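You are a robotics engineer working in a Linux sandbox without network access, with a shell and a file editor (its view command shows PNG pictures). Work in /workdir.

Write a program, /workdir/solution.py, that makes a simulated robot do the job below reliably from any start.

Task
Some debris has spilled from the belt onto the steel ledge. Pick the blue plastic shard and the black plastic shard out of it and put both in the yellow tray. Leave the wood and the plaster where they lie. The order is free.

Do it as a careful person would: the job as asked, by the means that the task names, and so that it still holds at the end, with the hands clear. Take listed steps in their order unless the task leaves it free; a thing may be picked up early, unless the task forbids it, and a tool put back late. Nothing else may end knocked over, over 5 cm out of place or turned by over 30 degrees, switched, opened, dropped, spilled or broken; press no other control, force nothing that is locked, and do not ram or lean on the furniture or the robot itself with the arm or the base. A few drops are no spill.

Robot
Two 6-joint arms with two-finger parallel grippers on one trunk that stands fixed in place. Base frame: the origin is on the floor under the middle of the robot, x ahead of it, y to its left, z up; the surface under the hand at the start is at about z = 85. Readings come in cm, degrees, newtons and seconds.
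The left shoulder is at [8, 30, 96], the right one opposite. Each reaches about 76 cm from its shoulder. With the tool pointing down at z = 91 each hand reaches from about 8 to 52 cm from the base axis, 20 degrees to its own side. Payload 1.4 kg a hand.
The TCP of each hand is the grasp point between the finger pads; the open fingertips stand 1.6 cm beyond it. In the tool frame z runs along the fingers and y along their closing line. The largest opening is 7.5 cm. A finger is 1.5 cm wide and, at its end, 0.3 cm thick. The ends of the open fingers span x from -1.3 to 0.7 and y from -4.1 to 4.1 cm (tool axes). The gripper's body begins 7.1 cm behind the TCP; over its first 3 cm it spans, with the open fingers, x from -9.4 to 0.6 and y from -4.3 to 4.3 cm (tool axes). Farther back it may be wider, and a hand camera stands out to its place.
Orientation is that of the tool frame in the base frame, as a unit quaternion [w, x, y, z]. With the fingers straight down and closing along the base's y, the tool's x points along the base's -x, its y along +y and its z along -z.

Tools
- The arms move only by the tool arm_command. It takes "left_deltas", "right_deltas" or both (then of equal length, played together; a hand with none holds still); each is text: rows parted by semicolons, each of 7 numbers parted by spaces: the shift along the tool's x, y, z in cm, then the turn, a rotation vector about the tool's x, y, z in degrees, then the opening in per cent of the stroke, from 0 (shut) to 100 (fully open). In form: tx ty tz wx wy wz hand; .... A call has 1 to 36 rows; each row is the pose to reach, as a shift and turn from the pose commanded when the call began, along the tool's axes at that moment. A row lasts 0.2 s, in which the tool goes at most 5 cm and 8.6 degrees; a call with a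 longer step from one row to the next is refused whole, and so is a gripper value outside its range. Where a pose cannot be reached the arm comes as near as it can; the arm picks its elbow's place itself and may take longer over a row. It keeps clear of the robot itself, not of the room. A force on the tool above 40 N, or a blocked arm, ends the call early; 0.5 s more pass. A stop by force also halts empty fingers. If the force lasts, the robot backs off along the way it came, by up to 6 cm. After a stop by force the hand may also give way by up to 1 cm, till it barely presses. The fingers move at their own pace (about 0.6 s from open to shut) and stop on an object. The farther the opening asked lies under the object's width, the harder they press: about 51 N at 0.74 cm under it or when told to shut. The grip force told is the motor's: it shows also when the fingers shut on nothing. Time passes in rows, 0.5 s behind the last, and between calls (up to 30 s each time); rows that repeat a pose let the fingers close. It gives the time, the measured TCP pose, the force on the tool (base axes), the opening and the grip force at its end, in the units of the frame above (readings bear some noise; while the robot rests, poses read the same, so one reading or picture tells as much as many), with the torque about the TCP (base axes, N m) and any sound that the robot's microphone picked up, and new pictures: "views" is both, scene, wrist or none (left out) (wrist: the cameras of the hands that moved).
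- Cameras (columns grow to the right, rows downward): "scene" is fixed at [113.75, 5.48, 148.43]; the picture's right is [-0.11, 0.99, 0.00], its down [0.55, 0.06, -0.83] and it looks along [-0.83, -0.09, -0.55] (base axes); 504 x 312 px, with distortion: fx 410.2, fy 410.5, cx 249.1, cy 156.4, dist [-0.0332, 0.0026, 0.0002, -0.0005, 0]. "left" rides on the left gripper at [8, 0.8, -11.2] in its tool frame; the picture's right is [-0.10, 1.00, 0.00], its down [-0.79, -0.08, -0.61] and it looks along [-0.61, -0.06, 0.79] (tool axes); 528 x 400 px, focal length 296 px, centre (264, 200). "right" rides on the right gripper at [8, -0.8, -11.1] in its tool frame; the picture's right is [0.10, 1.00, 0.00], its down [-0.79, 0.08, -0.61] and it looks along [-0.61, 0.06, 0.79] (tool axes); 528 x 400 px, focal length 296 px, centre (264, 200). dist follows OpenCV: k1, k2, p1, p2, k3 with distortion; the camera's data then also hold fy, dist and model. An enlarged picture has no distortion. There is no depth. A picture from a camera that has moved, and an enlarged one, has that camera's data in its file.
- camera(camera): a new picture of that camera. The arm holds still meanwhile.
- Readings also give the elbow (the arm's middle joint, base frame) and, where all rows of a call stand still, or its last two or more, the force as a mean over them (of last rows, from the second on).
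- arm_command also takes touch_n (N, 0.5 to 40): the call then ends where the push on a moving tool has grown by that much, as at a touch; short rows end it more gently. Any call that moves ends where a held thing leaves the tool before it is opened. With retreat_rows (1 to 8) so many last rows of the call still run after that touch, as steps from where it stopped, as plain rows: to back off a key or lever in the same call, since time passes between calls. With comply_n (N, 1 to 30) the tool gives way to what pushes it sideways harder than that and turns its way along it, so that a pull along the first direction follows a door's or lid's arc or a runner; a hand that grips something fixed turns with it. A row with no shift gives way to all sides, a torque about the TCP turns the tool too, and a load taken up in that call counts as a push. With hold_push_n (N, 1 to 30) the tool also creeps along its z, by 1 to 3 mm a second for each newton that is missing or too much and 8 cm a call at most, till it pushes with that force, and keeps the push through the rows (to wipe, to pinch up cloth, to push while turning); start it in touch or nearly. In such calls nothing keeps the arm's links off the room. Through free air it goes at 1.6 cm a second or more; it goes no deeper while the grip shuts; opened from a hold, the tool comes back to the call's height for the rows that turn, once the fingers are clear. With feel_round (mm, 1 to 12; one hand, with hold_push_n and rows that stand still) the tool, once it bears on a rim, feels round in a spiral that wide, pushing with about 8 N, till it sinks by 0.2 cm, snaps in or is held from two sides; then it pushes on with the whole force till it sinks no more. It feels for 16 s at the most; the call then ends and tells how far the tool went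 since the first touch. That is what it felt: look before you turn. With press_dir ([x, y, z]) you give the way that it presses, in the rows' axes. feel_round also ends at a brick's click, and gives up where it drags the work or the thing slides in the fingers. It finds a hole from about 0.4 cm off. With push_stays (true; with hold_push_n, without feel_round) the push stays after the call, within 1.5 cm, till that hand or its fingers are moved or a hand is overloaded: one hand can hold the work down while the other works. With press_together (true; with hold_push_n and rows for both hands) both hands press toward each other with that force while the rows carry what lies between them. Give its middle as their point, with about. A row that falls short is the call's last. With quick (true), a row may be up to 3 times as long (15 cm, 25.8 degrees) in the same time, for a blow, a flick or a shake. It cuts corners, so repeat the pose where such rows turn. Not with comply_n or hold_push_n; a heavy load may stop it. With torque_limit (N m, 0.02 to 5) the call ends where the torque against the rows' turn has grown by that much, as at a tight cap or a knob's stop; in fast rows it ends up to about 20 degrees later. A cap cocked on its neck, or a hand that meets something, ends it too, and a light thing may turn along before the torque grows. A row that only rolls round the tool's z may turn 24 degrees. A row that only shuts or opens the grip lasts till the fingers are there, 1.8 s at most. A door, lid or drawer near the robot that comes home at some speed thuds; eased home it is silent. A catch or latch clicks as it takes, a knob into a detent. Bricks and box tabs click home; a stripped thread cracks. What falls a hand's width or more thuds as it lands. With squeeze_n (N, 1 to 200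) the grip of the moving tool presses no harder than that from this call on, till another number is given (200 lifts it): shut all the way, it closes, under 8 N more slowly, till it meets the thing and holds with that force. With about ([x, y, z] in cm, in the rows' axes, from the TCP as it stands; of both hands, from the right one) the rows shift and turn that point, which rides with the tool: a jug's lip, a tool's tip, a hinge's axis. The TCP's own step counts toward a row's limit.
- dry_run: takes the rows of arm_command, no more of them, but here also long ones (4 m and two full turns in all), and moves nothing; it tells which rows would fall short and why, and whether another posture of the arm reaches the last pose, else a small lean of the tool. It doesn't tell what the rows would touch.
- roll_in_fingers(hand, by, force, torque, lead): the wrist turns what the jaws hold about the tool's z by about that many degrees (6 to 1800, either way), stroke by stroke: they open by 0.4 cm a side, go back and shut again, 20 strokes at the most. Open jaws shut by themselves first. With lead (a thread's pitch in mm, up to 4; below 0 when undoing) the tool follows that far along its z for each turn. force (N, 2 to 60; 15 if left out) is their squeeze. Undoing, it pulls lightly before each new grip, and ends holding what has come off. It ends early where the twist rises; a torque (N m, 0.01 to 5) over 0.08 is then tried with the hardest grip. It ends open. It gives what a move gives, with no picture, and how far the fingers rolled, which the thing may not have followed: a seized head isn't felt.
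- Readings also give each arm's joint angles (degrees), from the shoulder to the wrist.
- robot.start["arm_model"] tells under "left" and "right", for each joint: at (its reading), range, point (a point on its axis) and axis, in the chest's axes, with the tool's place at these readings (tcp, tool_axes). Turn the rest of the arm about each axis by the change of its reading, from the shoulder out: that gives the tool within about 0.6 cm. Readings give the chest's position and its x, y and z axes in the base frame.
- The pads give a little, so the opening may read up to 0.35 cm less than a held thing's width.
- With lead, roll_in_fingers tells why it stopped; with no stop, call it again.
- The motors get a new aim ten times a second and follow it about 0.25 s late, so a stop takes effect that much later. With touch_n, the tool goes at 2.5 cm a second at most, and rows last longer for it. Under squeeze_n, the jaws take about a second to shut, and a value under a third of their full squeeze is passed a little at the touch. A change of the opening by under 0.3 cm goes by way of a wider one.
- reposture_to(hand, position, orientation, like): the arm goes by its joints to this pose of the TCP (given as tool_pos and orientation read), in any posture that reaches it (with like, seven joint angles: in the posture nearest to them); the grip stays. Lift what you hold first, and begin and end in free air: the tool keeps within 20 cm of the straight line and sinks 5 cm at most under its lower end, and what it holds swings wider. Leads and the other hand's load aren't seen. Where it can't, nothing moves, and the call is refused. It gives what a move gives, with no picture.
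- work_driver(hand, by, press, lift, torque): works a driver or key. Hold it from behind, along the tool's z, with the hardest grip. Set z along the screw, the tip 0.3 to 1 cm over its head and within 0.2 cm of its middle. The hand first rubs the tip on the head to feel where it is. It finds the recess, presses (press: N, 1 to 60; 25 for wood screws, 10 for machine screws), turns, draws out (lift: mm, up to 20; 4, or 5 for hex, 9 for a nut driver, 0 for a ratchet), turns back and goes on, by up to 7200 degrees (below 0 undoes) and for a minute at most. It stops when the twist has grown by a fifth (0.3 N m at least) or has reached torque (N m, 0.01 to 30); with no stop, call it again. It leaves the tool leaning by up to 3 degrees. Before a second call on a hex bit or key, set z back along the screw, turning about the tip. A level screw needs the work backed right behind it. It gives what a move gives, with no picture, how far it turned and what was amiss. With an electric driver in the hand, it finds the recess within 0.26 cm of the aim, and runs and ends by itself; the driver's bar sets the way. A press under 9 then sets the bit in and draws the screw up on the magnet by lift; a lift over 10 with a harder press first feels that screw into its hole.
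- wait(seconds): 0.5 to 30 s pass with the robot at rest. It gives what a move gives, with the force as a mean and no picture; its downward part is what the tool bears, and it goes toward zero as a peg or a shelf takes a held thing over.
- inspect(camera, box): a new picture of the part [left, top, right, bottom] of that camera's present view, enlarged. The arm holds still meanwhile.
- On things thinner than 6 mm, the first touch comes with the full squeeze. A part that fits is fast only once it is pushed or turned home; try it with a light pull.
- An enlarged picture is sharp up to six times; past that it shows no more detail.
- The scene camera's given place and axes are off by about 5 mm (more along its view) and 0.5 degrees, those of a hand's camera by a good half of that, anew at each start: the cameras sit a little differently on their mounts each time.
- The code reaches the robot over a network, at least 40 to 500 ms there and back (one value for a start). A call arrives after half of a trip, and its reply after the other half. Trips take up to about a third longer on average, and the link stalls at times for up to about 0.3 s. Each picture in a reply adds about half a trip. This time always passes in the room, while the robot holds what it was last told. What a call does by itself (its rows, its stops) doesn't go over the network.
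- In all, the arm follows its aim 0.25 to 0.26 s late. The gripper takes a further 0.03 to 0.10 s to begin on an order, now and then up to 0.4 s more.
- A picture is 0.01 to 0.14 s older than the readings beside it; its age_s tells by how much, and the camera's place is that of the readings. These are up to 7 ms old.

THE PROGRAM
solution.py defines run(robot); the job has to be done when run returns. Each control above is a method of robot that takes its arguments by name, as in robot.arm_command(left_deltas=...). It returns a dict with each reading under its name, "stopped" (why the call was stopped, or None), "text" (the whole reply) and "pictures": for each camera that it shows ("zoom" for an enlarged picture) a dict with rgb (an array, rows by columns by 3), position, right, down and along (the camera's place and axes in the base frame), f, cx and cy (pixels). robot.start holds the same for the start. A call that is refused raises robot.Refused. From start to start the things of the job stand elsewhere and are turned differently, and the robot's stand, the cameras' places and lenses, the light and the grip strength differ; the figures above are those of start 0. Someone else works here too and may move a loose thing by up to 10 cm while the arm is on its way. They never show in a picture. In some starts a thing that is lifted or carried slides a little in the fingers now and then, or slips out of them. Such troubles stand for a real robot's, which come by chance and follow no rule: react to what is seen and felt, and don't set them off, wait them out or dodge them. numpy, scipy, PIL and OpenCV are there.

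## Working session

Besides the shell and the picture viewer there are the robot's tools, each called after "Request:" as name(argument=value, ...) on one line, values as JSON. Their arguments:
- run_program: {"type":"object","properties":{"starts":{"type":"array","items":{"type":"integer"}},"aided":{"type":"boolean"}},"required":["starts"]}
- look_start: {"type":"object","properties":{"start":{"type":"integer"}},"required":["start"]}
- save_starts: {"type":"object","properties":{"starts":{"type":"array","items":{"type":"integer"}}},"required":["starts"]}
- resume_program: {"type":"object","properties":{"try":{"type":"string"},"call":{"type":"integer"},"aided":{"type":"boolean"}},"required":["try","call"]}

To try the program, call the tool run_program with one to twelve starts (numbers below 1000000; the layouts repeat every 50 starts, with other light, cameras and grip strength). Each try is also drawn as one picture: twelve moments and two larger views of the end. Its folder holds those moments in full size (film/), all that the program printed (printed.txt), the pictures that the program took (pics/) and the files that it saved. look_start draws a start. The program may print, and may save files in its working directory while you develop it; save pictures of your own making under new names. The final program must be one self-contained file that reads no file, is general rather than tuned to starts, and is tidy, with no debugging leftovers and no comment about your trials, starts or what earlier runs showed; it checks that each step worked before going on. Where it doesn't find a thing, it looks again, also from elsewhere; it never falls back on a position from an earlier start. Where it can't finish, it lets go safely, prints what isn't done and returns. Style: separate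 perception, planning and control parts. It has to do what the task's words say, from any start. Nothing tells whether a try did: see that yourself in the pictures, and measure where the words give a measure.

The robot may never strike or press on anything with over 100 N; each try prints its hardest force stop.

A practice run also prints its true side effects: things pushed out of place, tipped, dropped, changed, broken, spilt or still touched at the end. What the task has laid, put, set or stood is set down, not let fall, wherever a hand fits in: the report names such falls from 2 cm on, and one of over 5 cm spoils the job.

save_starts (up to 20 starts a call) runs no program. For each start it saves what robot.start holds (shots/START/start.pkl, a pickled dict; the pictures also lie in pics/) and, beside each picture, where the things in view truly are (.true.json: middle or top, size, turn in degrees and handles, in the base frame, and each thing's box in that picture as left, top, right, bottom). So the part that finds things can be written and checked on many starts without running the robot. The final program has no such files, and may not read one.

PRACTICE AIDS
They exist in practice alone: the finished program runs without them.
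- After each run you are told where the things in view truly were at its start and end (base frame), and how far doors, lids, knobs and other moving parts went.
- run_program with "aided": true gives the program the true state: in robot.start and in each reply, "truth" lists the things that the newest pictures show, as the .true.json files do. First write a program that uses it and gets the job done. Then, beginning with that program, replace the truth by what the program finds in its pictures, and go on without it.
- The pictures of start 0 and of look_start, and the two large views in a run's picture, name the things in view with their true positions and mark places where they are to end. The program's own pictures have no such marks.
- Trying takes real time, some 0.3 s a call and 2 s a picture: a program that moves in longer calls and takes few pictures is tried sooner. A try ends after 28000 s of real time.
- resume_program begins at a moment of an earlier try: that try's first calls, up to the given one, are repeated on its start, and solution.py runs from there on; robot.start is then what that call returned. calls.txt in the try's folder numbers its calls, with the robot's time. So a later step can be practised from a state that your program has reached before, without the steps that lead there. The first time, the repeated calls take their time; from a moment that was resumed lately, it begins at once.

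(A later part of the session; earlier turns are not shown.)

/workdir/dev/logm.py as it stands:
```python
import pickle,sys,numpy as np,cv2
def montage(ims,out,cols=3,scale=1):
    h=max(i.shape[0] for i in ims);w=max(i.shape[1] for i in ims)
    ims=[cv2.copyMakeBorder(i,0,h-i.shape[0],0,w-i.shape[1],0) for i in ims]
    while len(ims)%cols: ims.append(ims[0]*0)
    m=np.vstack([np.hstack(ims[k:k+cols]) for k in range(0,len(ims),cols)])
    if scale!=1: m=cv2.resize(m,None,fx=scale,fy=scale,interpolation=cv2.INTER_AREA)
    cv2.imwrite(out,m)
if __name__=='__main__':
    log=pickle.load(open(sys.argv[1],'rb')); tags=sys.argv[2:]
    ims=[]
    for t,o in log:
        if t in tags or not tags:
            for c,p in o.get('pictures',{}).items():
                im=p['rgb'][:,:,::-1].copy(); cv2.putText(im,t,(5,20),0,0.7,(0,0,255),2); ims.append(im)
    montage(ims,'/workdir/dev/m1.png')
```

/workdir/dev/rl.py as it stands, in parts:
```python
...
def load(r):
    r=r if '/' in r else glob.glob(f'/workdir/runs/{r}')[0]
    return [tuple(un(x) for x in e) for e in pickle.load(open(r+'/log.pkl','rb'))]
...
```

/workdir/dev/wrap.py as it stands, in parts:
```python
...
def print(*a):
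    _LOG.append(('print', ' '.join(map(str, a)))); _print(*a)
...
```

```bash
cd /workdir; ls runs | tail -75 | tr '\n' ' '; echo; for r in runs/019* runs/02[0-3]*; do echo "== $r"; head -c 1500 $r/printed.txt; done; python3 - <<'E'
import json,glob,os
for s in range(20):
    T={}
    for f in glob.glob(f'shots/{s}/**/*.true.json',recursive=True):
        t=json.load(open(f))
        t=t if isinstance(t,list) else t.get('things',t)
        for x in t:
            if x['name'] in('plastic shard','plywood chip','plastic tray'): T[x['name'][-5:]+str(x['size'][0])]=(x['centre'][:2],x.get('yaw'))
    print(s,sorted(T.items()))
E
```

```text
008_start10 008_start4 008_start8 009_start10 010_start56 010_start57 010_start60 010_start63 010_start67 011_start10 012_start10 013_start10 013_start15 013_start16 013_start18 013_start8 014_start0 014_start12 014_start15 014_start16 014_start18 014_start5 015_start12 016_start12 017_start12 018_start106 018_start107 018_start113 018_start51 018_start52 018_start53 018_start54 018_start59 018_start61 018_start62 018_start64 018_start69 019_start59 020_start107 021_start107 022_start107 022_start51 023_start107 024_start107 024_start50 024_start52 024_start53 024_start55 024_start59 024_start60 024_start63 024_start65 024_start66 024_start67 024_start68 025_start101 025_start103 025_start104 025_start111 025_start114 025_start119 026_start20 026_start21 026_start22 026_start23 026_start24 026_start25 026_start26 026_start27 026_start28 026_start29 027_start22 027_start23 027_start25 027_start28 
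== runs/019_start59
[56.42, 18.88, 88.39] [10.7, 56.8, 0.0, 41.7, 72.0, 98.5, 67.8] F [-5.8, 0.9, -2.6] T [-0.02, -0.06, 0.03]  ["left joints allow a turn about the tool's z of: [20.0, -50.0]"]
[56.47, 18.83, 89.55] [10.7, 56.4, 0.0, 39.9, 73.6, 98.5, 67.8] F [-6.6, 1.3, -0.8] T [-0.01, -0.07, 0.02]  ["left joints allow a turn about the tool's z of: [20.0, -50.0]"]
[56.55, 18.88, 90.57] [10.7, 56.2, 0.0, 37.8, 75.2, 98.5, 67.8] F [-9.6, 2.4, -1.6] T [-0.02, -0.07, 0.01]  ["left joints allow a turn about the tool's z of: [20.0, -50.0]"]
[57.31, 18.72, 91.08] [10.7, 56.9, 0.0, 35.7, 75.0, 98.5, 67.8] F [-2.8, 0.4, -1.6] T [-0.07, -0.24, 0.02]  ["left joints allow a turn about the tool's z of: [10.0, -50.0]"]
[58.62, 18.47, 91.78] [10.7, 57.8, 0.0, 33.0, 73.7, 98.5, 67.8] F [-13.1, 2.7, -4.7] T [-0.12, -0.64, 0.01]  ["left joints allow a turn about the tool's z of: [10.0, -50.0]"]
[60.47, 18.1, 92.72] [10.7, 58.9, 0.0, 29.6, 71.5, 98.5, 67.8] F [-14.7, 3.2, -6.9] T [-0.24, -1.18, 0.03]  ["left joints allow a turn about the tool's z of: [10.0, -50.0]"]
[61.18, 17.96, 91.25] [10.8, 60.0, 0.0, 31.0, 68.5, 98.6, 67.8] F [13.2, -1.8, 0.8] T [0.0, -0.09, 0.01] stopped in row 3 (left hand): the force on the tool passed i ["left joints allow a turn about the tool's z of: [10.0, -50.0]"]
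== runs/020_start107
[0, 0, -0.7] 5 {} [51.92 30.86 84.94] w 5.01 0.0  [53.2, 31.4, 85.1] 32.0 0
[0, 0, 0] 0 {'squeeze_n': 4} [52.27 30.82 84.92] w 0.0 5.2  [58.8, 35.4, 85.1] 38.0 0
== runs/021_start107
[0, 0, -0.7] 5 {} [51.91 30.86 84.94] w 5.01 0.1  [53.2, 31.4, 85.1] 32.0 0
[0, 0, 0] 4.2 {'squeeze_n': 16} [52.1  31.02 84.93] w 4.17 0.0  [53.2, 31.4, 85.1] 32.0 0
[0, 0, 0] 3.85 {'squeeze_n': 16} [52.17 30.91 84.94] w 3.87 0.0  [53.2, 31.4, 85.1] 32.0 0
[0, 0, 0] 3.5 {'squeeze_n': 16} [52.21 30.86 84.93] w 3.59 0.1  [53.2, 31.4, 85.1] 32.0 0
[0, 0, 0] 3.15 {'squeeze_n': 16} [52.19 30.91 84.93] w 3.59 1.3  [56.0, 33.2, 85.1] 39.0 0
[0, 0, 0] 2.8 {'squeeze_n': 16} [52.21 30.84 84.94] w 2.82 0.1  [58.1, 33.5, 85.1] 26.0 0
[0, 0, 0] 2.45 {'squeeze_n': 16} [52.24 30.82 84.94] w 2.54 0.0  [58.1, 33.5, 85.1] 26.0 0
[0, 0, 0] 2.1 {'squeeze_n': 16} [52.18 31.03 84.96] w 2.54 0.1  [58.1, 33.5, 85.1] 26.0 0
[0, 0, 2] 2.1 {} [52.01 30.96 86.2 ] w 2.13 0.0  [58.1, 33.5, 85.1] 26.0 0
== runs/022_start107
0 trials 1
== runs/022_start51
60 trials 1963
== runs/023_start107
now [52.11 31.03 85.01] offset [-0.42  0.26] 32.0
0 0 0 0.7 true pitch 0.5 miss [-0.1 -0.2] [3.36, 3.32] [-0.  -0.2] 0.0
0 -0.5 -3 0.7 true pitch 0.4 miss [0.1 0.2] [3.32, 3.29] [-0.1  0.3] 1.0
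0 0 3 0 true pitch -0.5 miss [-0.6  0.1] [3.26, 3.27] [0. 0.] 0.0
8 1.2 0 0.7 true pitch 7.9 miss [0.1 0.2] [0.0, 0.0] [-3.7 -1.3] 29.0
0 [(' chip7.5', ([59.0, -33.9], -90.0)), (' tray33.0', ([48.2, 0.7], 84.0)), ('shard4.5', ([61.4, -23.4], -145.0)), ('shard7.9', ([49.5, 23.1], -48.0))]
1 [(' chip7.5', ([54.0, -28.9], -90.0)), (' tray33.0', ([44.0, 11.7], 173.0)), ('shard4.5', ([45.7, -26.7], -47.0)), ('shard7.9', ([45.3, 30.6], -178.0))]
2 [(' chip7.5', ([54.0, -23.9], -90.0)), (' tray33.0', ([44.9, 7.4], 92.0)), ('shard4.5', ([49.0, -21.5], 156.0)), ('shard7.9', ([51.7, 30.7], 7.0))]
3 [(' chip7.5', ([54.0, -33.9], -90.0)), (' tray33.0', ([43.5, 1.1], -174.0)), ('shard4.5', ([38.9, -25.1], 131.0)), ('shard7.9', ([41.8, 24.4], 103.0))]
4 [(' chip7.5', ([54.0, -28.9], -90.0)), (' tray33.0', ([47.0, 5.0], -90.0)), ('shard4.5', ([47.8, -20.5], -120.0)), ('shard7.9', ([49.1, 27.1], 99.0))]
5 [(' chip7.5', ([54.0, -28.9], -90.0)), (' tray33.0', ([43.2, 5.8], -81.0)), ('shard4.5', ([39.3, -19.5], 159.0)), ('shard7.9', ([56.7, 29.9], -150.0))]
6 [(' chip7.5', ([59.0, -23.9], -90.0)), (' tray33.0', ([49.1, 4.5], 80.0)), ('shard7.9', ([40.7, 34.0], 167.0))]
7 [(' chip7.5', ([54.0, -28.9], -90.0)), (' tray33.0', ([44.2, 4.8], 91.0)), ('shard4.5', ([38.4, -17.9], -85.0)), ('shard7.9', ([53.1, 31.5], 31.0))]
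8 [(' chip7.5', ([59.0, -33.9], -90.0)), (' tray33.0', ([52.0, 0.0], -90.0)), ('shard4.5', ([48.8, -22.7], -28.0)), ('shard7.9', ([46.8, 24.1], -43.0))]
9 [(' chip7.5', ([54.0, -38.9], -90.0)), (' tray33.0', ([46.3, -3.7], -87.0)), ('shard4.5', ([51.6, -31.2], -81.0)), ('shard7.9', ([54.1, 19.4], 45.0))]
10 [(' tray33.0', ([45.9, 2.3], -90.0)), ('shard4.5', ([44.5, -21.9], 64.0)), ('shard7.9', ([60.4, 26.7], -62.0))]
11 [(' chip7.5', ([54.0, -33.9], -90.0)), (' tray33.0', ([45.0, -7.5], -99.0)), ('shard4.5', ([45.1, -31.8], -32.0)), ('shard7.9', ([42.8, 24.5], 56.0))]
12 [(' chip7.5', ([64.0, -38.9], -90.0)), (' tray33.0', ([50.0, 0.5], 89.0)), ('shard4.5', ([59.8, -34.9], -136.0)), ('shard7.9', ([54.4, 21.4], -167.0))]
13 [(' chip7.5', ([54.0, -23.9], -90.0)), (' tray33.0', ([44.1, 11.1], -81.0)), ('shard4.5', ([54.4, -15.8], 180.0)), ('shard7.9', ([53.9, 36.5], -52.0))]
14 [(' chip7.5', ([54.0, -23.9], -90.0)), (' tray33.0', ([43.0, 11.8], -84.0)), ('shard4.5', ([44.6, -10.7], 116.0)), ('shard7.9', ([52.4, 38.9], 139.0))]
15 [(' chip7.5', ([59.0, -23.9], -90.0)), (' tray33.0', ([53.9, 14.5], -90.0)), ('shard4.5', ([58.1, -16.8], 3.0)), ('shard7.9', ([56.6, 34.9], 35.0))]
16 [(' chip7.5', ([59.0, -33.9], -90.0)), (' tray33.0', ([46.8, 2.2], -81.0)), ('shard4.5', ([56.6, -21.0], 135.0)), ('shard7.9', ([64.3, 29.0], 88.0))]
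17 [(' chip7.5', ([59.0, -33.9], -90.0)), (' tray33.0', ([49.1, 0.6], -109.0)), ('shard4.5', ([47.6, -36.5], 23.0)), ('shard7.9', ([48.8, 27.6], -177.0))]
18 [(' chip7.5', ([64.0, -38.9], -90.0)), (' tray33.0', ([55.3, -4.9], -101.0)), ('shard4.5', ([67.3, -26.9], 135.0)), ('shard7.9', ([49.2, 18.3], -93.0))]
19 [(' chip7.5', ([54.0, -28.9], -90.0)), (' tray33.0', ([44.5, 11.4], -179.0)), ('shard4.5', ([49.2, -15.6], -116.0)), ('shard7.9', ([46.3, 30.0], -81.0))]
```

```bash
cd /workdir; python3 dev/rl.py 027_start22 44 212 -q | grep "study\|GRASP\|blue\[" | cut -c1-220
```

```text
   study blue (array([41.79, 35.25]), array([7.6, 3.4]), 0.9, True)
   GRASP [41.45 34.89 85.3 ] y-0p-0 op 0.5 SLIDE[-1.   1.7] cost 6.0 state [49.8 13.5 -4.1  1.1  2.4 -0.1 -0.  -0.2  0.2 -2.1  1.1  2.5  0.   0.4  0.4]
   study blue (array([41.51, 35.48]), array([7.6, 3.3]), 0.9, True)
   GRASP [40.65 35.08 85.3 ] y-0p-0 op 0.5 SLIDE[ 2. -0.] cost 6.2 state [49.7 13.5 -4.1  0.9  2.2 -0.  -0.1 -0.2  0.2 -2.1  1.1  2.5 -0.   0.4  0.4]
   study blue (array([41.78, 35.54]), array([7.7, 3.4]), 0.9, True)
   GRASP [41.52 35.56 85.3 ] y-0p-0 op 0.5 SLIDE[0.3 1.9] cost 5.9 state [49.8 13.5 -4.1  0.8  2.3 -0.  -0.1 -0.3  0.3 -2.1  1.1  2.5 -0.   0.4  0.4]
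   study blue (array([41.73, 35.84]), array([7.6, 3.3]), 0.8, True)
   GRASP [44.13 35.41 85.3 ] y15p-0 op 2.7  cost 2.2 state [49.7 13.5 -4.1  0.8  2.3  0.  -0.1 -0.3  0.3 -2.1  1.1  2.5 -0.   0.4  0.4]
108 288s play<set_fingers<grip l tip [44.37 35.48 85.62] lag [0.08 0.19 1.14] [ 0.4 -0.9 -0.1] w 1.37 F 5.0    blue[42.4, 35.8, 85.1]1 tray[49.8, 13.6, 88.7]-4 black[40.1, 8.3, 85.8]-99 wood[44.5, 35.6, 85.5]-10
   study blue (array([41.79, 35.74]), array([7.7, 3.4]), 1.1, False)
   GRASP [41.97 35.68 85.3 ] y-0p-0 op 0.5 SLIDE[-1.8  0.7] cost 5.1 state [49.7 13.5 -4.1  0.7  2.4  0.1 -0.1 -0.3  0.4 -2.1  1.1  2.5 -0.   0.4  0.4]
   study blue (array([41.63, 35.74]), array([7.6, 3.3]), 1.0, False)
   GRASP [41.78 35.62 85.3 ] y-0p-0 op 0.5 SLIDE[-1.5  1.3] cost 5.0 state [49.7 13.5 -4.1  0.7  2.3  0.1 -0.1 -0.3  0.4 -2.1  1.1  2.5 -0.   0.4  0.4]
   study blue (array([41.31, 35.89]), array([7.6, 3.3]), 1.1, False)
   GRASP [41.41 35.73 85.3 ] y-0p-0 op 0.5 SLIDE[-1.   1.7] cost 5.0 state [49.7 13.5 -4.1  0.7  2.2  0.1 -0.1 -0.3  0.3 -2.1  1.1  2.5 -0.   0.4  0.4]
   study blue (array([41.09, 35.98]), array([7.5, 3.3]), 1.2, False)
   GRASP [41.19 35.81 85.3 ] y-0p-0 op 0.5 SLIDE[-1.   1.7] cost 5.0 state [49.8 13.5 -4.1  0.7  2.2  0.1 -0.1 -0.3  0.3 -2.   1.1  2.5 -0.   0.4  0.4]
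   study blue (array([40.85, 35.98]), array([7.5, 3.3]), 1.3, False)
   GRASP [40.88 35.79 85.3 ] y-0p-0 op 0.5 SLIDE[-0.3  1.9] cost 5.0 state [49.7 13.5 -4.1  0.7  2.1  0.1 -0.1 -0.3  0.3 -2.   1.1  2.5 -0.   0.4  0.4]
   study blue (array([40.83, 36.32]), array([7.6, 3.3]), 1.2, False)
   GRASP [40.8  36.13 85.3 ] y-0p-0 op 0.5 SLIDE[0.3 1.9] cost 5.1 state [49.7 13.5 -4.1  0.7  2.1  0.1 -0.1 -0.3  0.3 -2.   1.1  2.5 -0.   0.4  0.4]
   study blue (array([40.76, 36.66]), array([7.5, 3.3]), 1.1, False)
   GRASP [41.06 36.56 85.  ] y-6p-4 op 5.0  cost 1.3 state [49.7 13.5 -4.1  0.7  2.1  0.1 -0.1 -0.3  0.3 -2.   1.1  2.5 -0.   0.4  0.4]
```

```bash
cd /workdir; python3 dev/rl.py 027_start28 0 189 -q | grep -B1 "study\|GRASP\|tray\[" | cut -c1-220
```

```text
   leads [array([64.4, 36.6])] 8
   study black (array([57.52, -9.32]), array([4.4, 1.7]), 0.3, False)
   GRASP [56.93 -9.47 85.  ] y12p24 op 3.5  cost 3.4 state [47.6 16.5 92.1  1.1 -0.4  2.9  0.2 -0.3  0.4 -2.5  0.8 -2.4  0.   0.3  0.3]
--
   refind (array([0.11, 0.01]), -0.5)
40 92s play<set_fingers<grip r tip [56.4  -9.47 85.05] lag [ 0.36 -0.05  2.07] [ 0.9 -1.6  0.4] w 1.64 F 4.5    blue[64.2, 35.8, 85.1]-82 tray[47.6, 16.8, 88.7]-88 black[57.6, -9.2, 85.5]-165
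--
54 116s play<set_fingers<set_down r tip [43.9   7.97 85.65] lag [0.3  0.42 1.33] [ 0.9 -1.  -0.1] w 2.47 F 1.7    black[44.7, 8.6, 85.8]-160
   study black (array([44.54,  8.48]), array([4.4, 1.6]), 0.3, False)
   study blue (array([64.73, 36.04]), array([6.9, 3.4]), 3.1, True)
   GRASP [65.5  36.16 85.3 ] y-30p40 op 0.5 SLIDE[-5.9  2.2] cost 16.5 state [47.8 16.5 92.   0.8 -0.6  3.1  0.3 -0.3  0.3 -2.4  0.9 -2.4 -0.1  0.3  0.3]
--
   refind (array([-0.08,  0.05]), -0.3)
   study blue (array([61.18, 36.82]), array([7.5, 3.3]), 0.6, True)
   GRASP [60.85 35.   85.3 ] y120p-25 op 2.7  cost 50.0 state [48.  16.5 92.   0.9 -0.6  3.   0.4 -0.4  0.2 -2.5  0.9 -2.4  0.1  0.4  0.3]
--
   refind (array([ 0.23, -0.18]), 0.2)
97 224s play<set_fingers<grip l tip [61.23 35.06 85.68] lag [ 0.32 -0.15  0.62] [-1.  -1.1  0. ] w 1.39 F 2.4    blue[60.9, 36.9, 85.1]-80 tray[47.6, 16.8, 88.7]-87 wood[60.7, 34.9, 85.5]-79 tilt3
103 234s play<set_fingers<set_down l tip [65.05 35.06 85.7 ] lag [0.54 0.25 1.23] [ 0.1 -1.7  0. ] w 2.31 F 1.5    wood[64.3, 34.8, 85.2]-76
   study blue (array([61.73, 36.75]), array([7.6, 3.3]), 0.8, False)
   GRASP [62.32 36.53 85.3 ] y-45p40 op 0.5 SLIDE[-5.9  2.2] cost 10.7 state [48.  16.5 91.9  1.  -0.8  2.8  0.5 -0.3  0.2 -2.5  0.9 -2.3  0.1  0.3  0.3]
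--
   refind (array([0.12, 0.09]), -0.0)
   study blue (array([57.32, 37.96]), array([7.6, 3.3]), 0.8, False)
   GRASP [57.91 37.75 85.3 ] y-30p35 op 0.5 SLIDE[-5.9  2.2] cost 8.1 state [48.  16.5 91.9  1.  -0.8  2.8  0.5 -0.3  0.2 -2.4  0.9 -2.3  0.1  0.3  0.3]
--
   refind (array([ 0.2 , -0.02]), 0.1)
   study blue (array([53.08, 39.08]), array([7.7, 3.3]), 1.4, False)
   GRASP [52.78 40.64 85.  ] y102p-0 op 4.9  cost 5.6 state [48.  16.5 91.9  1.  -0.7  2.7  0.5 -0.3  0.2 -2.4  0.9 -2.3  0.1  0.3  0.3]
--
171 376s play<set_fingers<grip l tip [51.68 40.74 85.2 ] lag [-0.34  0.08  1.01] [-0.4  0.1 -0. ] w 3.06 F 2.6   
179 393s play<set_fingers<set_down l tip [45.78 22.69 85.88] lag [ 0.21 -0.31  1.42] [-0.4 -0.9 -0.3] w 3.95 F 7.8    blue[43.6, 23.8, 85.5]173 tray[47.6, 17.0, 88.7]-88 black[44.7, 8.8, 85.8]-160
   study black (array([45.  ,  8.14]), array([4.3, 1.6]), 0.8, False)
   study blue (array([44.41, 23.12]), array([7.8, 3.4]), 0.7, False)
```

```bash
cd /workdir; python3 dev/rl.py 027_start22 112 150 | cut -c1-200; cp dev/m1.png dev/m2.png;  python3 dev/rl.py 027_start28 14 42 | cut -c1-200
```

```text
112 296s play<glide<shift l tip [45.84 33.2  85.36] lag [0.06 0.09 0.91] [ 0.2 -0.6 -0.1] w 1.37 F 3.2    blue[42.4, 35.8, 85.1]1 tray[49.8, 13.6, 88.7]-4 black[40.1, 8.3, 85.8]-99 wood[46.0, 33.4, 85
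113 298s play<set_fingers<set_down l tip [45.91 33.01 85.4 ] lag [ 0.13 -0.11  0.94] [-0.3 -0.8 -0.1] w 2.28 F 1.9   
114 300s play<glide<shift l tip [45.68 32.96 88.84] lag [-0.1  -0.15 -0.56] [-0.4  0.7 -0.2] w 2.28 F -2.2   
115 305s play<follow<go l tip [43.62 32.76 92.59] lag [ 0.14 -0.05 -0.22] [-0.4 -0.1  0.5] w 0.41 F 2.0   
116 306s play<rest<look_from l tip [43.62 32.76 92.59] lag [ 0.14 -0.05 -0.22] [-0.4 -0.1  0.5] w 0.41 F -0.1   
   study blue (array([41.79, 35.74]), array([7.7, 3.4]), 1.1, False)
   GRASP [41.97 35.68 85.3 ] y-0p-0 op 0.5 SLIDE[-1.8  0.7] cost 5.1 state [49.7 13.5 -4.1  0.7  2.4  0.1 -0.1 -0.3  0.4 -2.1  1.1  2.5 -0.   0.4  0.4]
118 317s play<follow<go l tip [41.89 35.55 88.49] lag [-0.09 -0.12 -0.31] [-0.2  0.7 -0.5] w 0.41 F -0.7   
119 318s play<rest<track l tip [41.89 35.55 88.49] lag [-0.09 -0.12 -0.31] [-0.2  0.7 -0.5] w 0.41 F 0.7   
   refind (array([0.2 , 0.13]), 0.2)
120 322s play<glide<hop l tip [42.34 35.94 87.52] lag [0.09 0.01 0.21] [-0.1 -0.1 -0.4] w 0.41 F 1.3   
121 323s play<rest<track l tip [42.34 35.93 87.52] lag [0.09 0.   0.21] [-0.3 -0.1 -0.4] w 0.41 F 0.3   
   refind (array([ 0.05, -0.14]), -0.3)
122 327s play<glide<hop l tip [42.21 35.59 87.67] lag [ 0.08 -0.07  0.37] [-0.2 -0.5 -0.1] w 0.41 F 1.2   
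123 328s play<glide<shift l tip [42.25 35.61 85.88] lag [ 0.12 -0.05  0.54] [-0.2 -0.7 -0.1] w 0.41 F 1.7   
124 330s play<glide<shift l tip [42.3  35.64 85.66] lag [ 0.17 -0.02  0.67] [-0.2 -0.9 -0.1] w 0.41 F 2.9   
125 331s play<glide<shift l tip [42.31 35.62 85.64] lag [ 0.18 -0.04  1.  ] [-0.2 -0.9 -0.1] w 0.41 F 6.0   
126 332s play<rest<track l tip [42.3  35.62 85.64] lag [ 0.17 -0.04  1.  ] [-0.1 -0.9 -0.1] w 0.41 F 5.1   
   refind (array([-0.22,  0.03]), -0.1)
127 334s play<glide<shift l tip [42.34 35.63 85.58] lag [ 0.21 -0.03  1.64] [-0.1 -1.  -0.1] w 0.41 F 9.9   
128 336s play<glide<shift l tip [42.05 35.9  85.64] lag [ 1.75 -0.43  1.7 ] [ 0.  -4.5 -0. ] w 0.41 F 8.7   
129 339s play<glide<shift l tip [40.12 35.98 89.09] lag [-0.19 -0.35 -0.55] [-0.7  0.6 -0. ] w 0.41 F -1.9    blue[42.2, 35.8, 85.1]1
130 342s play<follow<go l tip [42.07 33.24 92.82] lag [-0.03 -0.04  0.  ] [-0.3 -0.4  0.4] w 0.41 F 0.9   
131 344s play<rest<look_from l tip [42.06 33.24 92.82] lag [-0.04 -0.04  0.  ] [-0.4 -0.3  0.4] w 0.41 F -0.4   
   study blue (array([41.63, 35.74]), array([7.6, 3.3]), 1.0, False)
   GRASP [41.78 35.62 85.3 ] y-0p-0 op 0.5 SLIDE[-1.5  1.3] cost 5.0 state [49.7 13.5 -4.1  0.7  2.3  0.1 -0.1 -0.3  0.4 -2.1  1.1  2.5 -0.   0.4  0.4]
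133 355s play<follow<go l tip [41.83 35.5  89.26] lag [ 0.05 -0.12  0.46] [ 0.3 -0.5 -0.4] w 0.41 F -0.3   
134 356s play<rest<track l tip [41.85 35.5  89.26] lag [ 0.07 -0.12  0.46] [ 0.4 -0.3 -0.6] w 0.41 F 0.6   
   refind (array([0.05, 0.1 ]), -0.0)
135 360s play<glide<hop l tip [41.79 36.   87.77] lag [0.02 0.17 0.47] [ 0.6 -0.7 -0. ] w 0.41 F 2.1   
136 361s play<rest<track l tip [41.78 36.   87.76] lag [0.01 0.17 0.46] [ 0.6 -0.7 -0. ] w 0.41 F 1.5   
   refind (array([ 0.04, -0.18]), -0.0)
137 365s play<glide<hop l tip [41.83 35.52 87.85] lag [-0.03  0.15  0.55] [ 0.4 -0.8  0.1] w 0.41 F 2.0   
138 367s play<glide<shift l tip [41.99 35.49 85.67] lag [0.14 0.12 0.52] [ 0.4 -0.6  0.1] w 0.41 F 1.4   
139 368s play<glide<shift l tip [42.01 35.5  85.63] lag [0.16 0.13 0.83] [ 0.4 -0.6  0.1] w 0.41 F 3.3   
140 369s play<glide<shift l tip [42.01 35.51 85.62] lag [0.15 0.14 1.17] [ 0.4 -0.8  0.1] w 0.41 F 5.9   
141 370s play<rest<track l tip [42.01 35.51 85.62] lag [0.15 0.14 1.17] [ 0.4 -0.8  0.1] w 0.41 F 5.1   
   refind (array([-0.17,  0.02]), -0.2)
142 372s play<glide<shift l tip [42.01 35.52 85.57] lag [0.15 0.15 1.82] [ 0.5 -1.   0.1] w 0.41 F 9.0   
143 374s play<glide<shift l tip [41.81 35.88 85.62] lag [ 1.45 -0.74  1.87] [-0.5 -3.7  0. ] w 0.43 F 8.3    blue[42.2, 35.8, 85.1]0
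144 377s play<glide<shift l tip [40.19 36.22 88.99] lag [-0.18 -0.4  -0.63] [-0.6  0.7  0.2] w 0.43 F -2.7    blue[41.9, 36.0, 85.1]0
145 381s play<follow<go l tip [41.97 33.58 92.79] lag [-0.13 -0.08 -0.02] [-0.1 -0.2  0.5] w 0.43 F -0.5   
146 382s play<rest<look_from l tip [41.97 33.57 92.79] lag [-0.13 -0.09 -0.02] [-0.1 -0.2  0.5] w 0.43 F -1.8   
   study blue (array([41.31, 35.89]), array([7.6, 3.3]), 1.1, False)
   GRASP [41.41 35.73 85.3 ] y-0p-0 op 0.5 SLIDE[-1.   1.7] cost 5.0 state [49.7 13.5 -4.1  0.7  2.2  0.1 -0.1 -0.3  0.3 -2.1  1.1  2.5 -0.   0.4  0.4]
148 391s play<follow<go l tip [41.37 35.78 89.28] lag [-0.04  0.06  0.48] [ 0.4 -0.1 -0.5] w 0.43 F 0.6   
149 393s play<rest<track l tip [41.36 35.78 89.27] lag [-0.05  0.06  0.47] [ 0.4 -0.1 -0.5] w 0.43 F 0.4   
   refind (array([0.08, 0.09]), -0.1)
150 397s play<glide<hop l tip [41.63 35.87 87.89] lag [0.1  0.11 0.59] [ 0.4 -0.3 -0. ] w 0.43 F 1.7   
14 36s play<rest<look_from r tip [ 45.46 -29.99 100.4 ] lag [-0.34  0.01  0.06] [-0.2  0.5 -0.3] w 0.58 F -2.2    blue[64.2, 35.8, 85.1]-82 tray[47.6, 16.8, 88.7]-88 black[57.6, -9.2, 85.4]-164
   leads [array([57. , -9.4])] 13
   leads [array([64.4, 36.6])] 8
15 50s play<follow<go r tip [53.67 -9.46 93.08] lag [-0.15 -0.02  0.32] [0.2 0.3 0.2] w 0.58 F -0.9   
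16 51s play<rest<look_from r tip [53.67 -9.47 93.09] lag [-0.15 -0.03  0.33] [0.2 0.3 0.2] w 0.58 F -1.8   
   study black (array([57.52, -9.32]), array([4.4, 1.7]), 0.3, False)
   GRASP [56.93 -9.47 85.  ] y12p24 op 3.5  cost 3.4 state [47.6 16.5 92.1  1.1 -0.4  2.9  0.2 -0.3  0.4 -2.5  0.8 -2.4  0.   0.3  0.3]
18 59s play<follow<go r tip [56.98 -9.33 89.17] lag [0.06 0.14 0.67] [ 0.  -0.8 -0.2] w 3.48 F 1.9   
19 60s play<rest<track r tip [56.98 -9.33 89.17] lag [0.06 0.14 0.67] [ 0.  -0.8 -0.3] w 3.48 F 1.3   
   refind (array([-0.04, -0.12]), 0.3)
20 62s play<glide<hop r tip [ 56.43 -10.44  87.06] lag [-0.41 -0.71  0.07] [-0.6  1.6 -0.3] w 3.48 F -2.0  OOR 
21 63s play<rest<track r tip [ 56.97 -10.24  88.12] lag [0.54 0.2  1.06] [ 0.6 -1.9 -0.1] w 3.48 F 0.3   
   refind (array([-0.38, -0.15]), 0.0)
22 64s play<glide<hop r tip [ 56.64 -10.35  88.07] lag [ 0.67 -0.42  1.07] [ 0.4 -0.9 -0.1] w 3.48 F -1.7  OOR 
23 66s play<glide<hop r tip [ 56.22 -10.09  87.55] lag [-0.3  -0.36  0.55] [0.1 0.1 0.6] w 3.48 F -3.0   
24 69s play<glide<hop r tip [56.89 -9.61 88.18] lag [ 0.08 -0.23  1.18] [ 0.8 -0.7  0.5] w 3.48 F -3.5   
25 71s play<glide<shift r tip [57.14 -9.46 86.04] lag [ 0.33 -0.08  1.82] [ 0.9 -1.4  0.5] w 3.48 F 2.3   
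26 72s play<glide<shift r tip [57.18 -9.47 85.77] lag [ 0.37 -0.09  1.9 ] [ 0.9 -1.4  0.5] w 3.48 F 2.0   
27 73s play<glide<shift r tip [57.07 -9.47 85.13] lag [ 0.26 -0.09  1.61] [ 0.9 -1.1  0.5] w 3.48 F 1.1   
28 74s play<glide<shift r tip [57.22 -9.4  85.04] lag [ 0.41 -0.02  1.87] [ 1.  -1.4  0.4] w 3.48 F 1.3   
29 75s play<glide<shift r tip [57.21 -9.41 85.02] lag [ 0.4  -0.03  2.2 ] [ 1.  -1.4  0.4] w 3.48 F 6.3   
30 76s play<rest<track r tip [57.2  -9.41 85.02] lag [ 0.39 -0.03  2.2 ] [ 1.  -1.4  0.4] w 3.48 F 4.8   
   refind (array([-0.09,  0.29]), 0.7)
31 80s play<glide<hop r tip [55.85 -9.79 87.01] lag [-0.19 -0.37 -0.01] [0.1 0.8 0.4] w 3.48 F -0.8   
32 82s play<glide<shift r tip [56.19 -9.52 86.1 ] lag [ 0.15 -0.1   0.67] [ 0.6 -0.3  0.4] w 3.48 F -0.4   
33 83s play<glide<shift r tip [56.19 -9.49 85.84] lag [ 0.15 -0.07  0.76] [ 0.6 -0.4  0.4] w 3.48 F 1.4   
34 84s play<glide<shift r tip [56.22 -9.48 85.6 ] lag [ 0.18 -0.06  0.87] [ 0.6 -0.4  0.4] w 3.48 F 0.4   
35 85s play<glide<shift r tip [56.21 -9.51 85.25] lag [ 0.17 -0.09  0.87] [ 0.6 -0.4  0.4] w 3.48 F 0.8   
36 86s play<glide<shift r tip [56.27 -9.49 85.1 ] lag [ 0.23 -0.06  1.07] [ 0.7 -0.5  0.4] w 3.48 F 1.8   
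37 87s play<glide<shift r tip [56.25 -9.49 85.08] lag [ 0.21 -0.07  1.4 ] [ 0.7 -0.7  0.4] w 3.52 F 2.4   
38 88s play<rest<track r tip [56.25 -9.49 85.08] lag [ 0.21 -0.07  1.4 ] [ 0.7 -0.7  0.4] w 3.52 F 2.8   
   refind (array([0.11, 0.01]), -0.5)
39 89s play<glide<shift r tip [56.24 -9.5  85.05] lag [ 0.2  -0.08  2.07] [ 0.9 -1.   0.4] w 3.49 F 5.7   
40 92s play<set_fingers<grip r tip [56.4  -9.47 85.05] lag [ 0.36 -0.05  2.07] [ 0.9 -1.6  0.4] w 1.64 F 4.5    black[57.6, -9.2, 85.5]-165
41 93s play<set_fingers<grip r tip [56.4  -9.44 85.03] lag [ 0.37 -0.02  2.05] [ 0.9 -1.8  0.4] w 1.63 F 2.2   
42 94s play<set_fingers<grip r tip [56.41 -9.44 85.05] lag [ 0.38 -0.01  2.07] [ 1.  -1.8  0.5] w 1.63 F 1.8   
```

View /workdir/dev/m1.png

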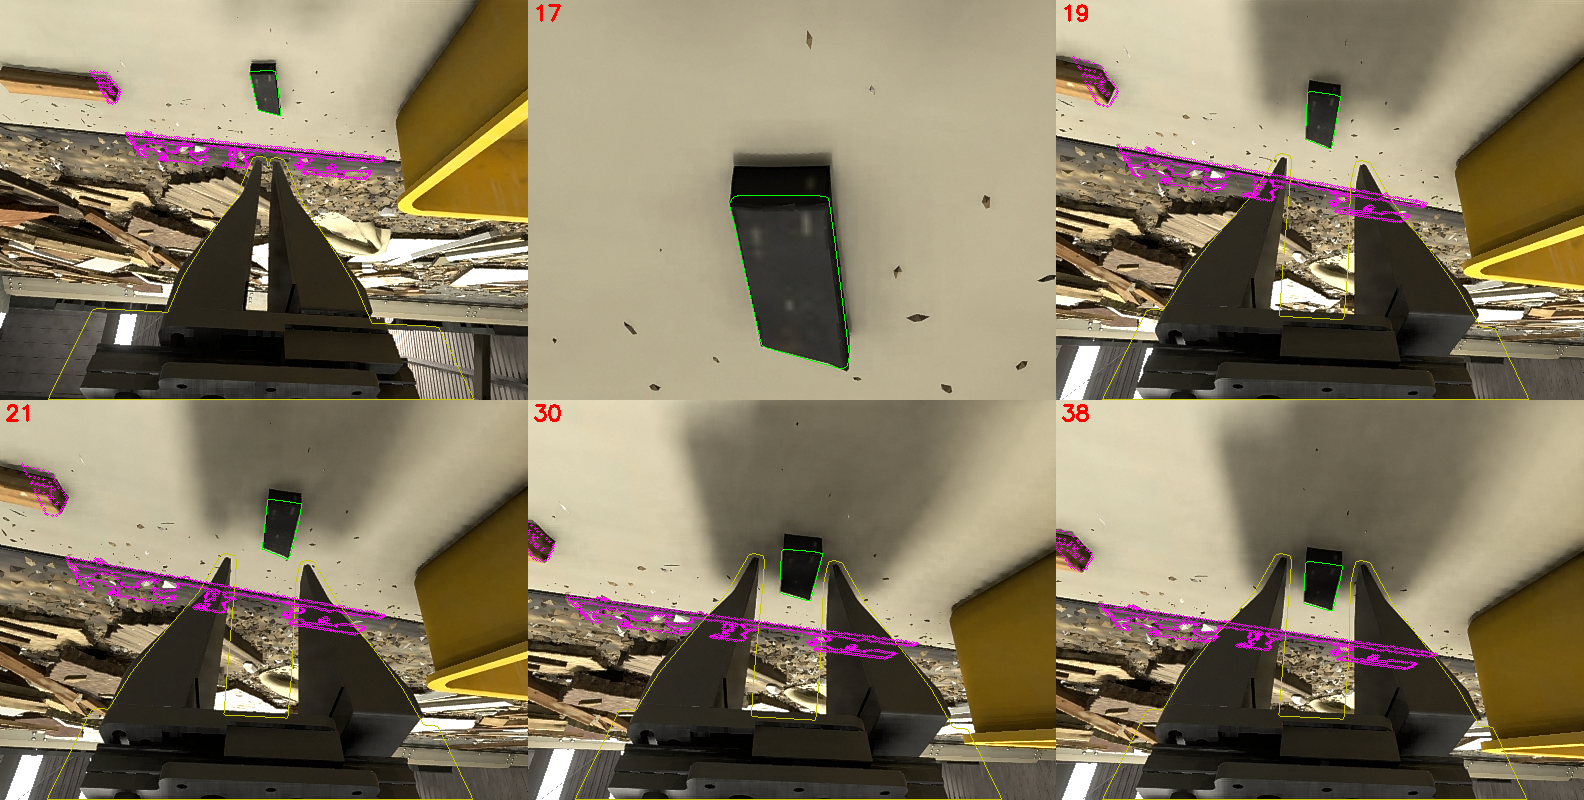

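View /workdir/dev/m2.png

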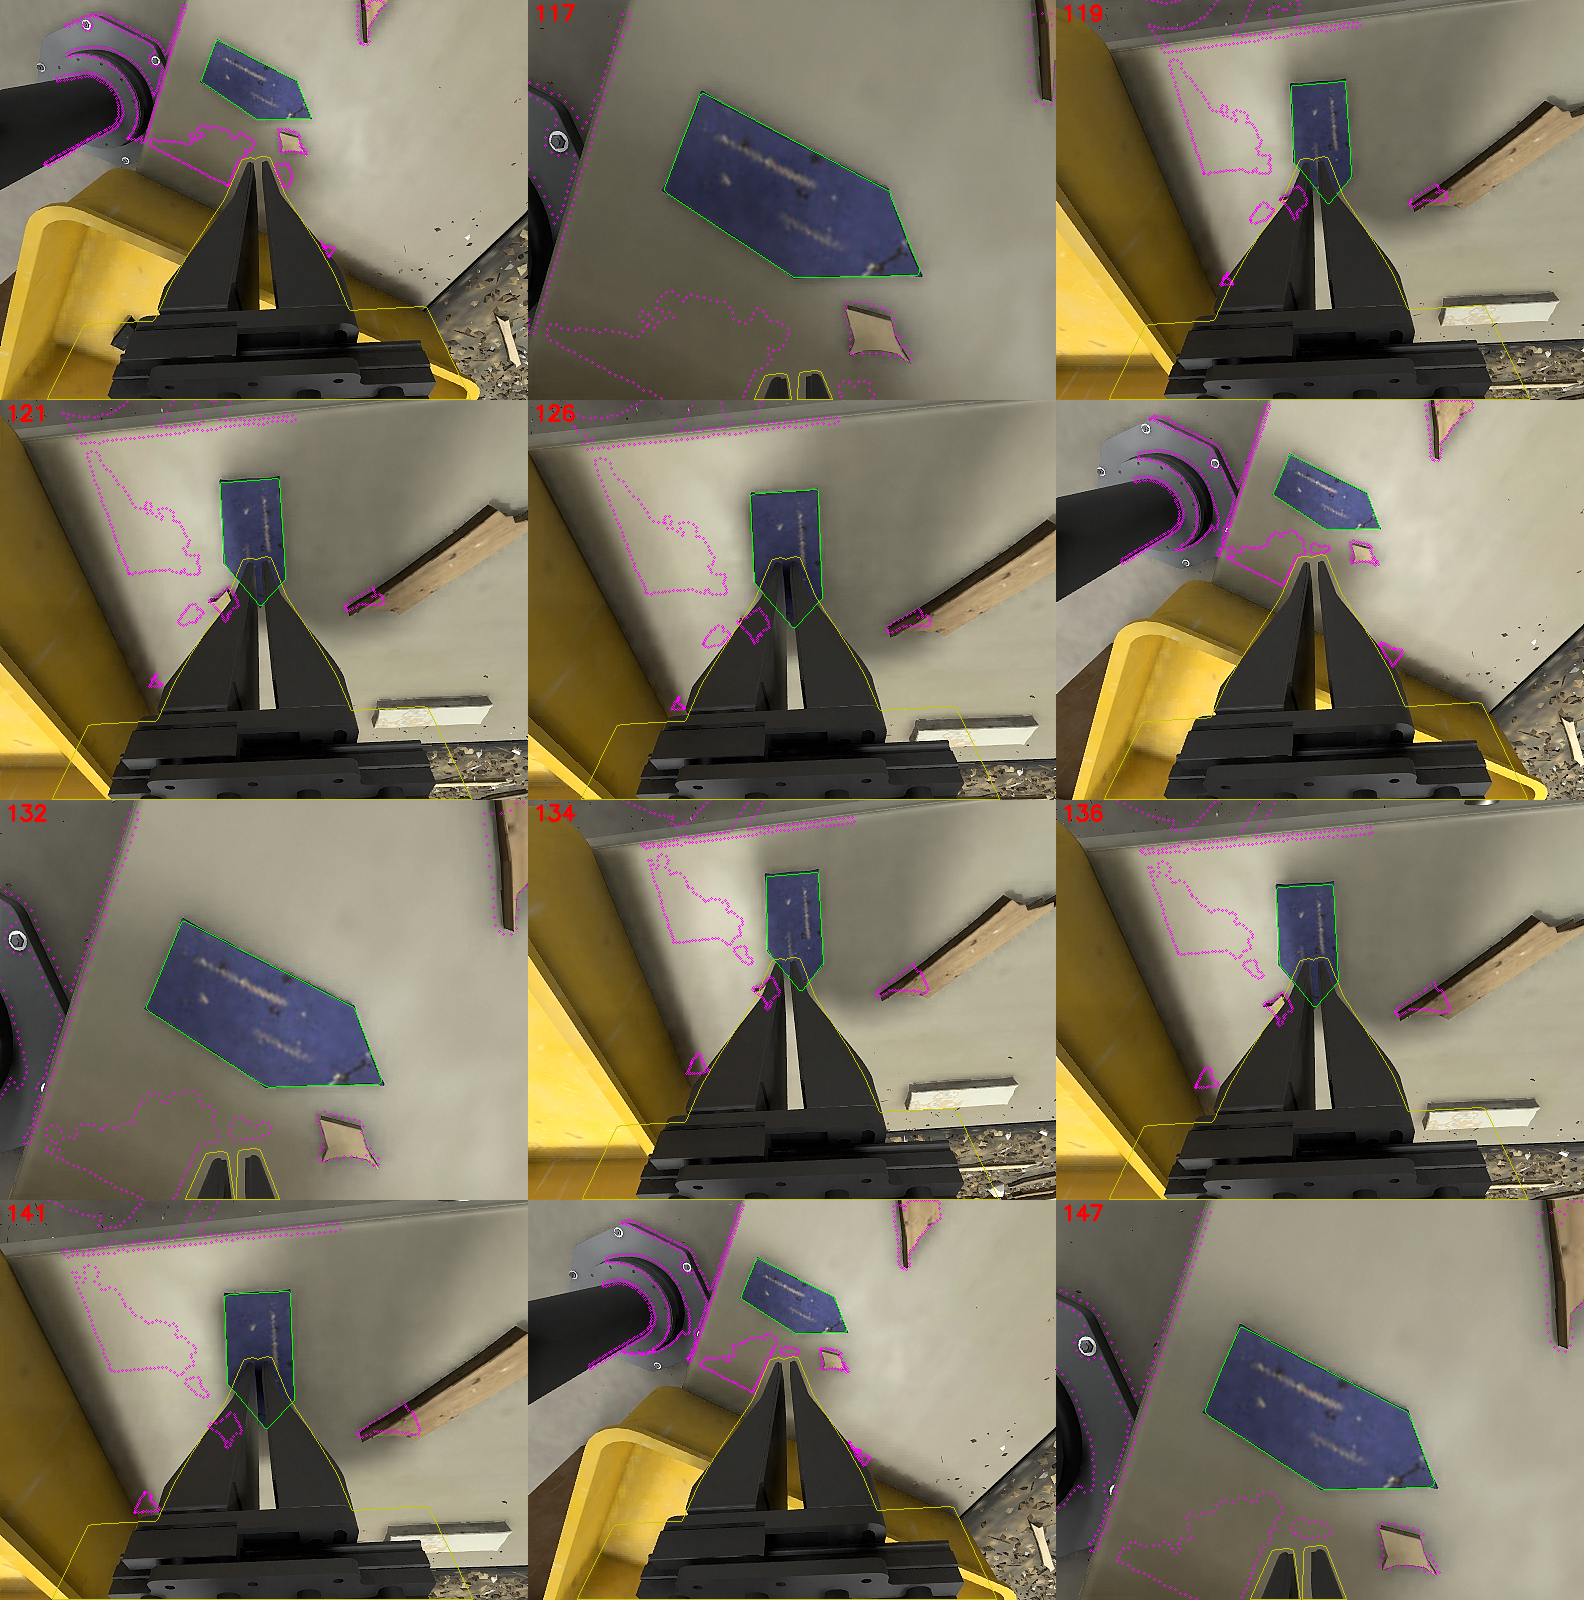

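```bash
cd /workdir; python3 dev/rl.py 027_start28 0 5 | cut -c1-220; ls runs/027_start28/pics | head; python3 - <<'E'
import cv2,glob
import numpy as np
fs=sorted(glob.glob('/workdir/runs/027_start28/pics/*.png'))[:3]
print(fs)
import sys; sys.path.insert(0,'/workdir/dev')
from logm import montage
import pickle
L=pickle.load(open('/workdir/runs/027_start28/log.pkl','rb'))
montage([p['rgb'][...,::-1] for p in L[0][3]['pictures'].values()],'/workdir/dev/m1.png')
print([e[2] for e in L if e[0]=='call'][1])
E
```

```text
1 5s play<follow<go r tip [ 32.85 -41.96 100.86] lag [ 0.03  0.04 -0.43] [ 0.   0.9 -0.1] w 7.48 F -2.1    blue[64.2, 35.8, 85.1]-82 tray[47.7, 15.4, 88.7]-86 black[57.6, -9.2, 85.4]-164
2 9s play<follow<go l tip [ 34.75  39.97 102.56] lag [-0.05 -0.03  0.22] [ 0.3 -0.4  0. ] w 0.59 F 1.6    tray[47.6, 16.8, 88.7]-88
3 10s play<rest<look_from l tip [ 34.75  39.97 102.56] lag [-0.05 -0.03  0.22] [ 0.3 -0.4  0. ] w 0.59 F 1.2   
4 14s play<follow<go l tip [ 34.88  22.05 102.21] lag [ 0.07  0.05 -0.13] [-0.4  0.7 -0.1] w 0.59 F 1.7   
5 15s play<rest<look_from l tip [ 34.88  22.05 102.21] lag [ 0.07  0.05 -0.13] [-0.4  0.7 -0.1] w 0.59 F 1.5   
000_left.json
000_left.png
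000_right.json
000_right.png
000_scene.json
000_scene.png
004_left.json
004_left.png
004_scene.json
004_scene.png
['/workdir/runs/027_start28/pics/000_left.png', '/workdir/runs/027_start28/pics/000_right.png', '/workdir/runs/027_start28/pics/000_scene.png']
{'right_deltas': '0.109 -1.251 -1.439 -0.483 -1.388 0.114 99.733;0.340 -2.509 -2.857 -0.904 -2.846 0.180 99.733;0.675 -3.745 -4.258 -1.215 -4.335 0.233 99.733;1.110 -4.951 -5.638 -1.416 -5.848 0.273 99.733;1.643 -6.118 -6.995 -1.504 -7.379 0.300 99.733;2.269 -7.240 -8.329 -1.478 -8.921 0.313 99.733;2.983 -8.309 -9.635 -1.338 -10.468 0.313 99.733;3.780 -9.319 -10.913 -1.082 -12.013 0.299 99.733;4.655 -10.262 -12.161 -0.712 -13.550 0.273 99.733;5.602 -11.133 -13.376 -0.226 -15.072 0.233 99.733;6.613 -11.927 -14.557 0.374 -16.573 0.180 99.733;6.613 -11.927 -14.557 0.374 -16.573 0.180 99.733'}
```

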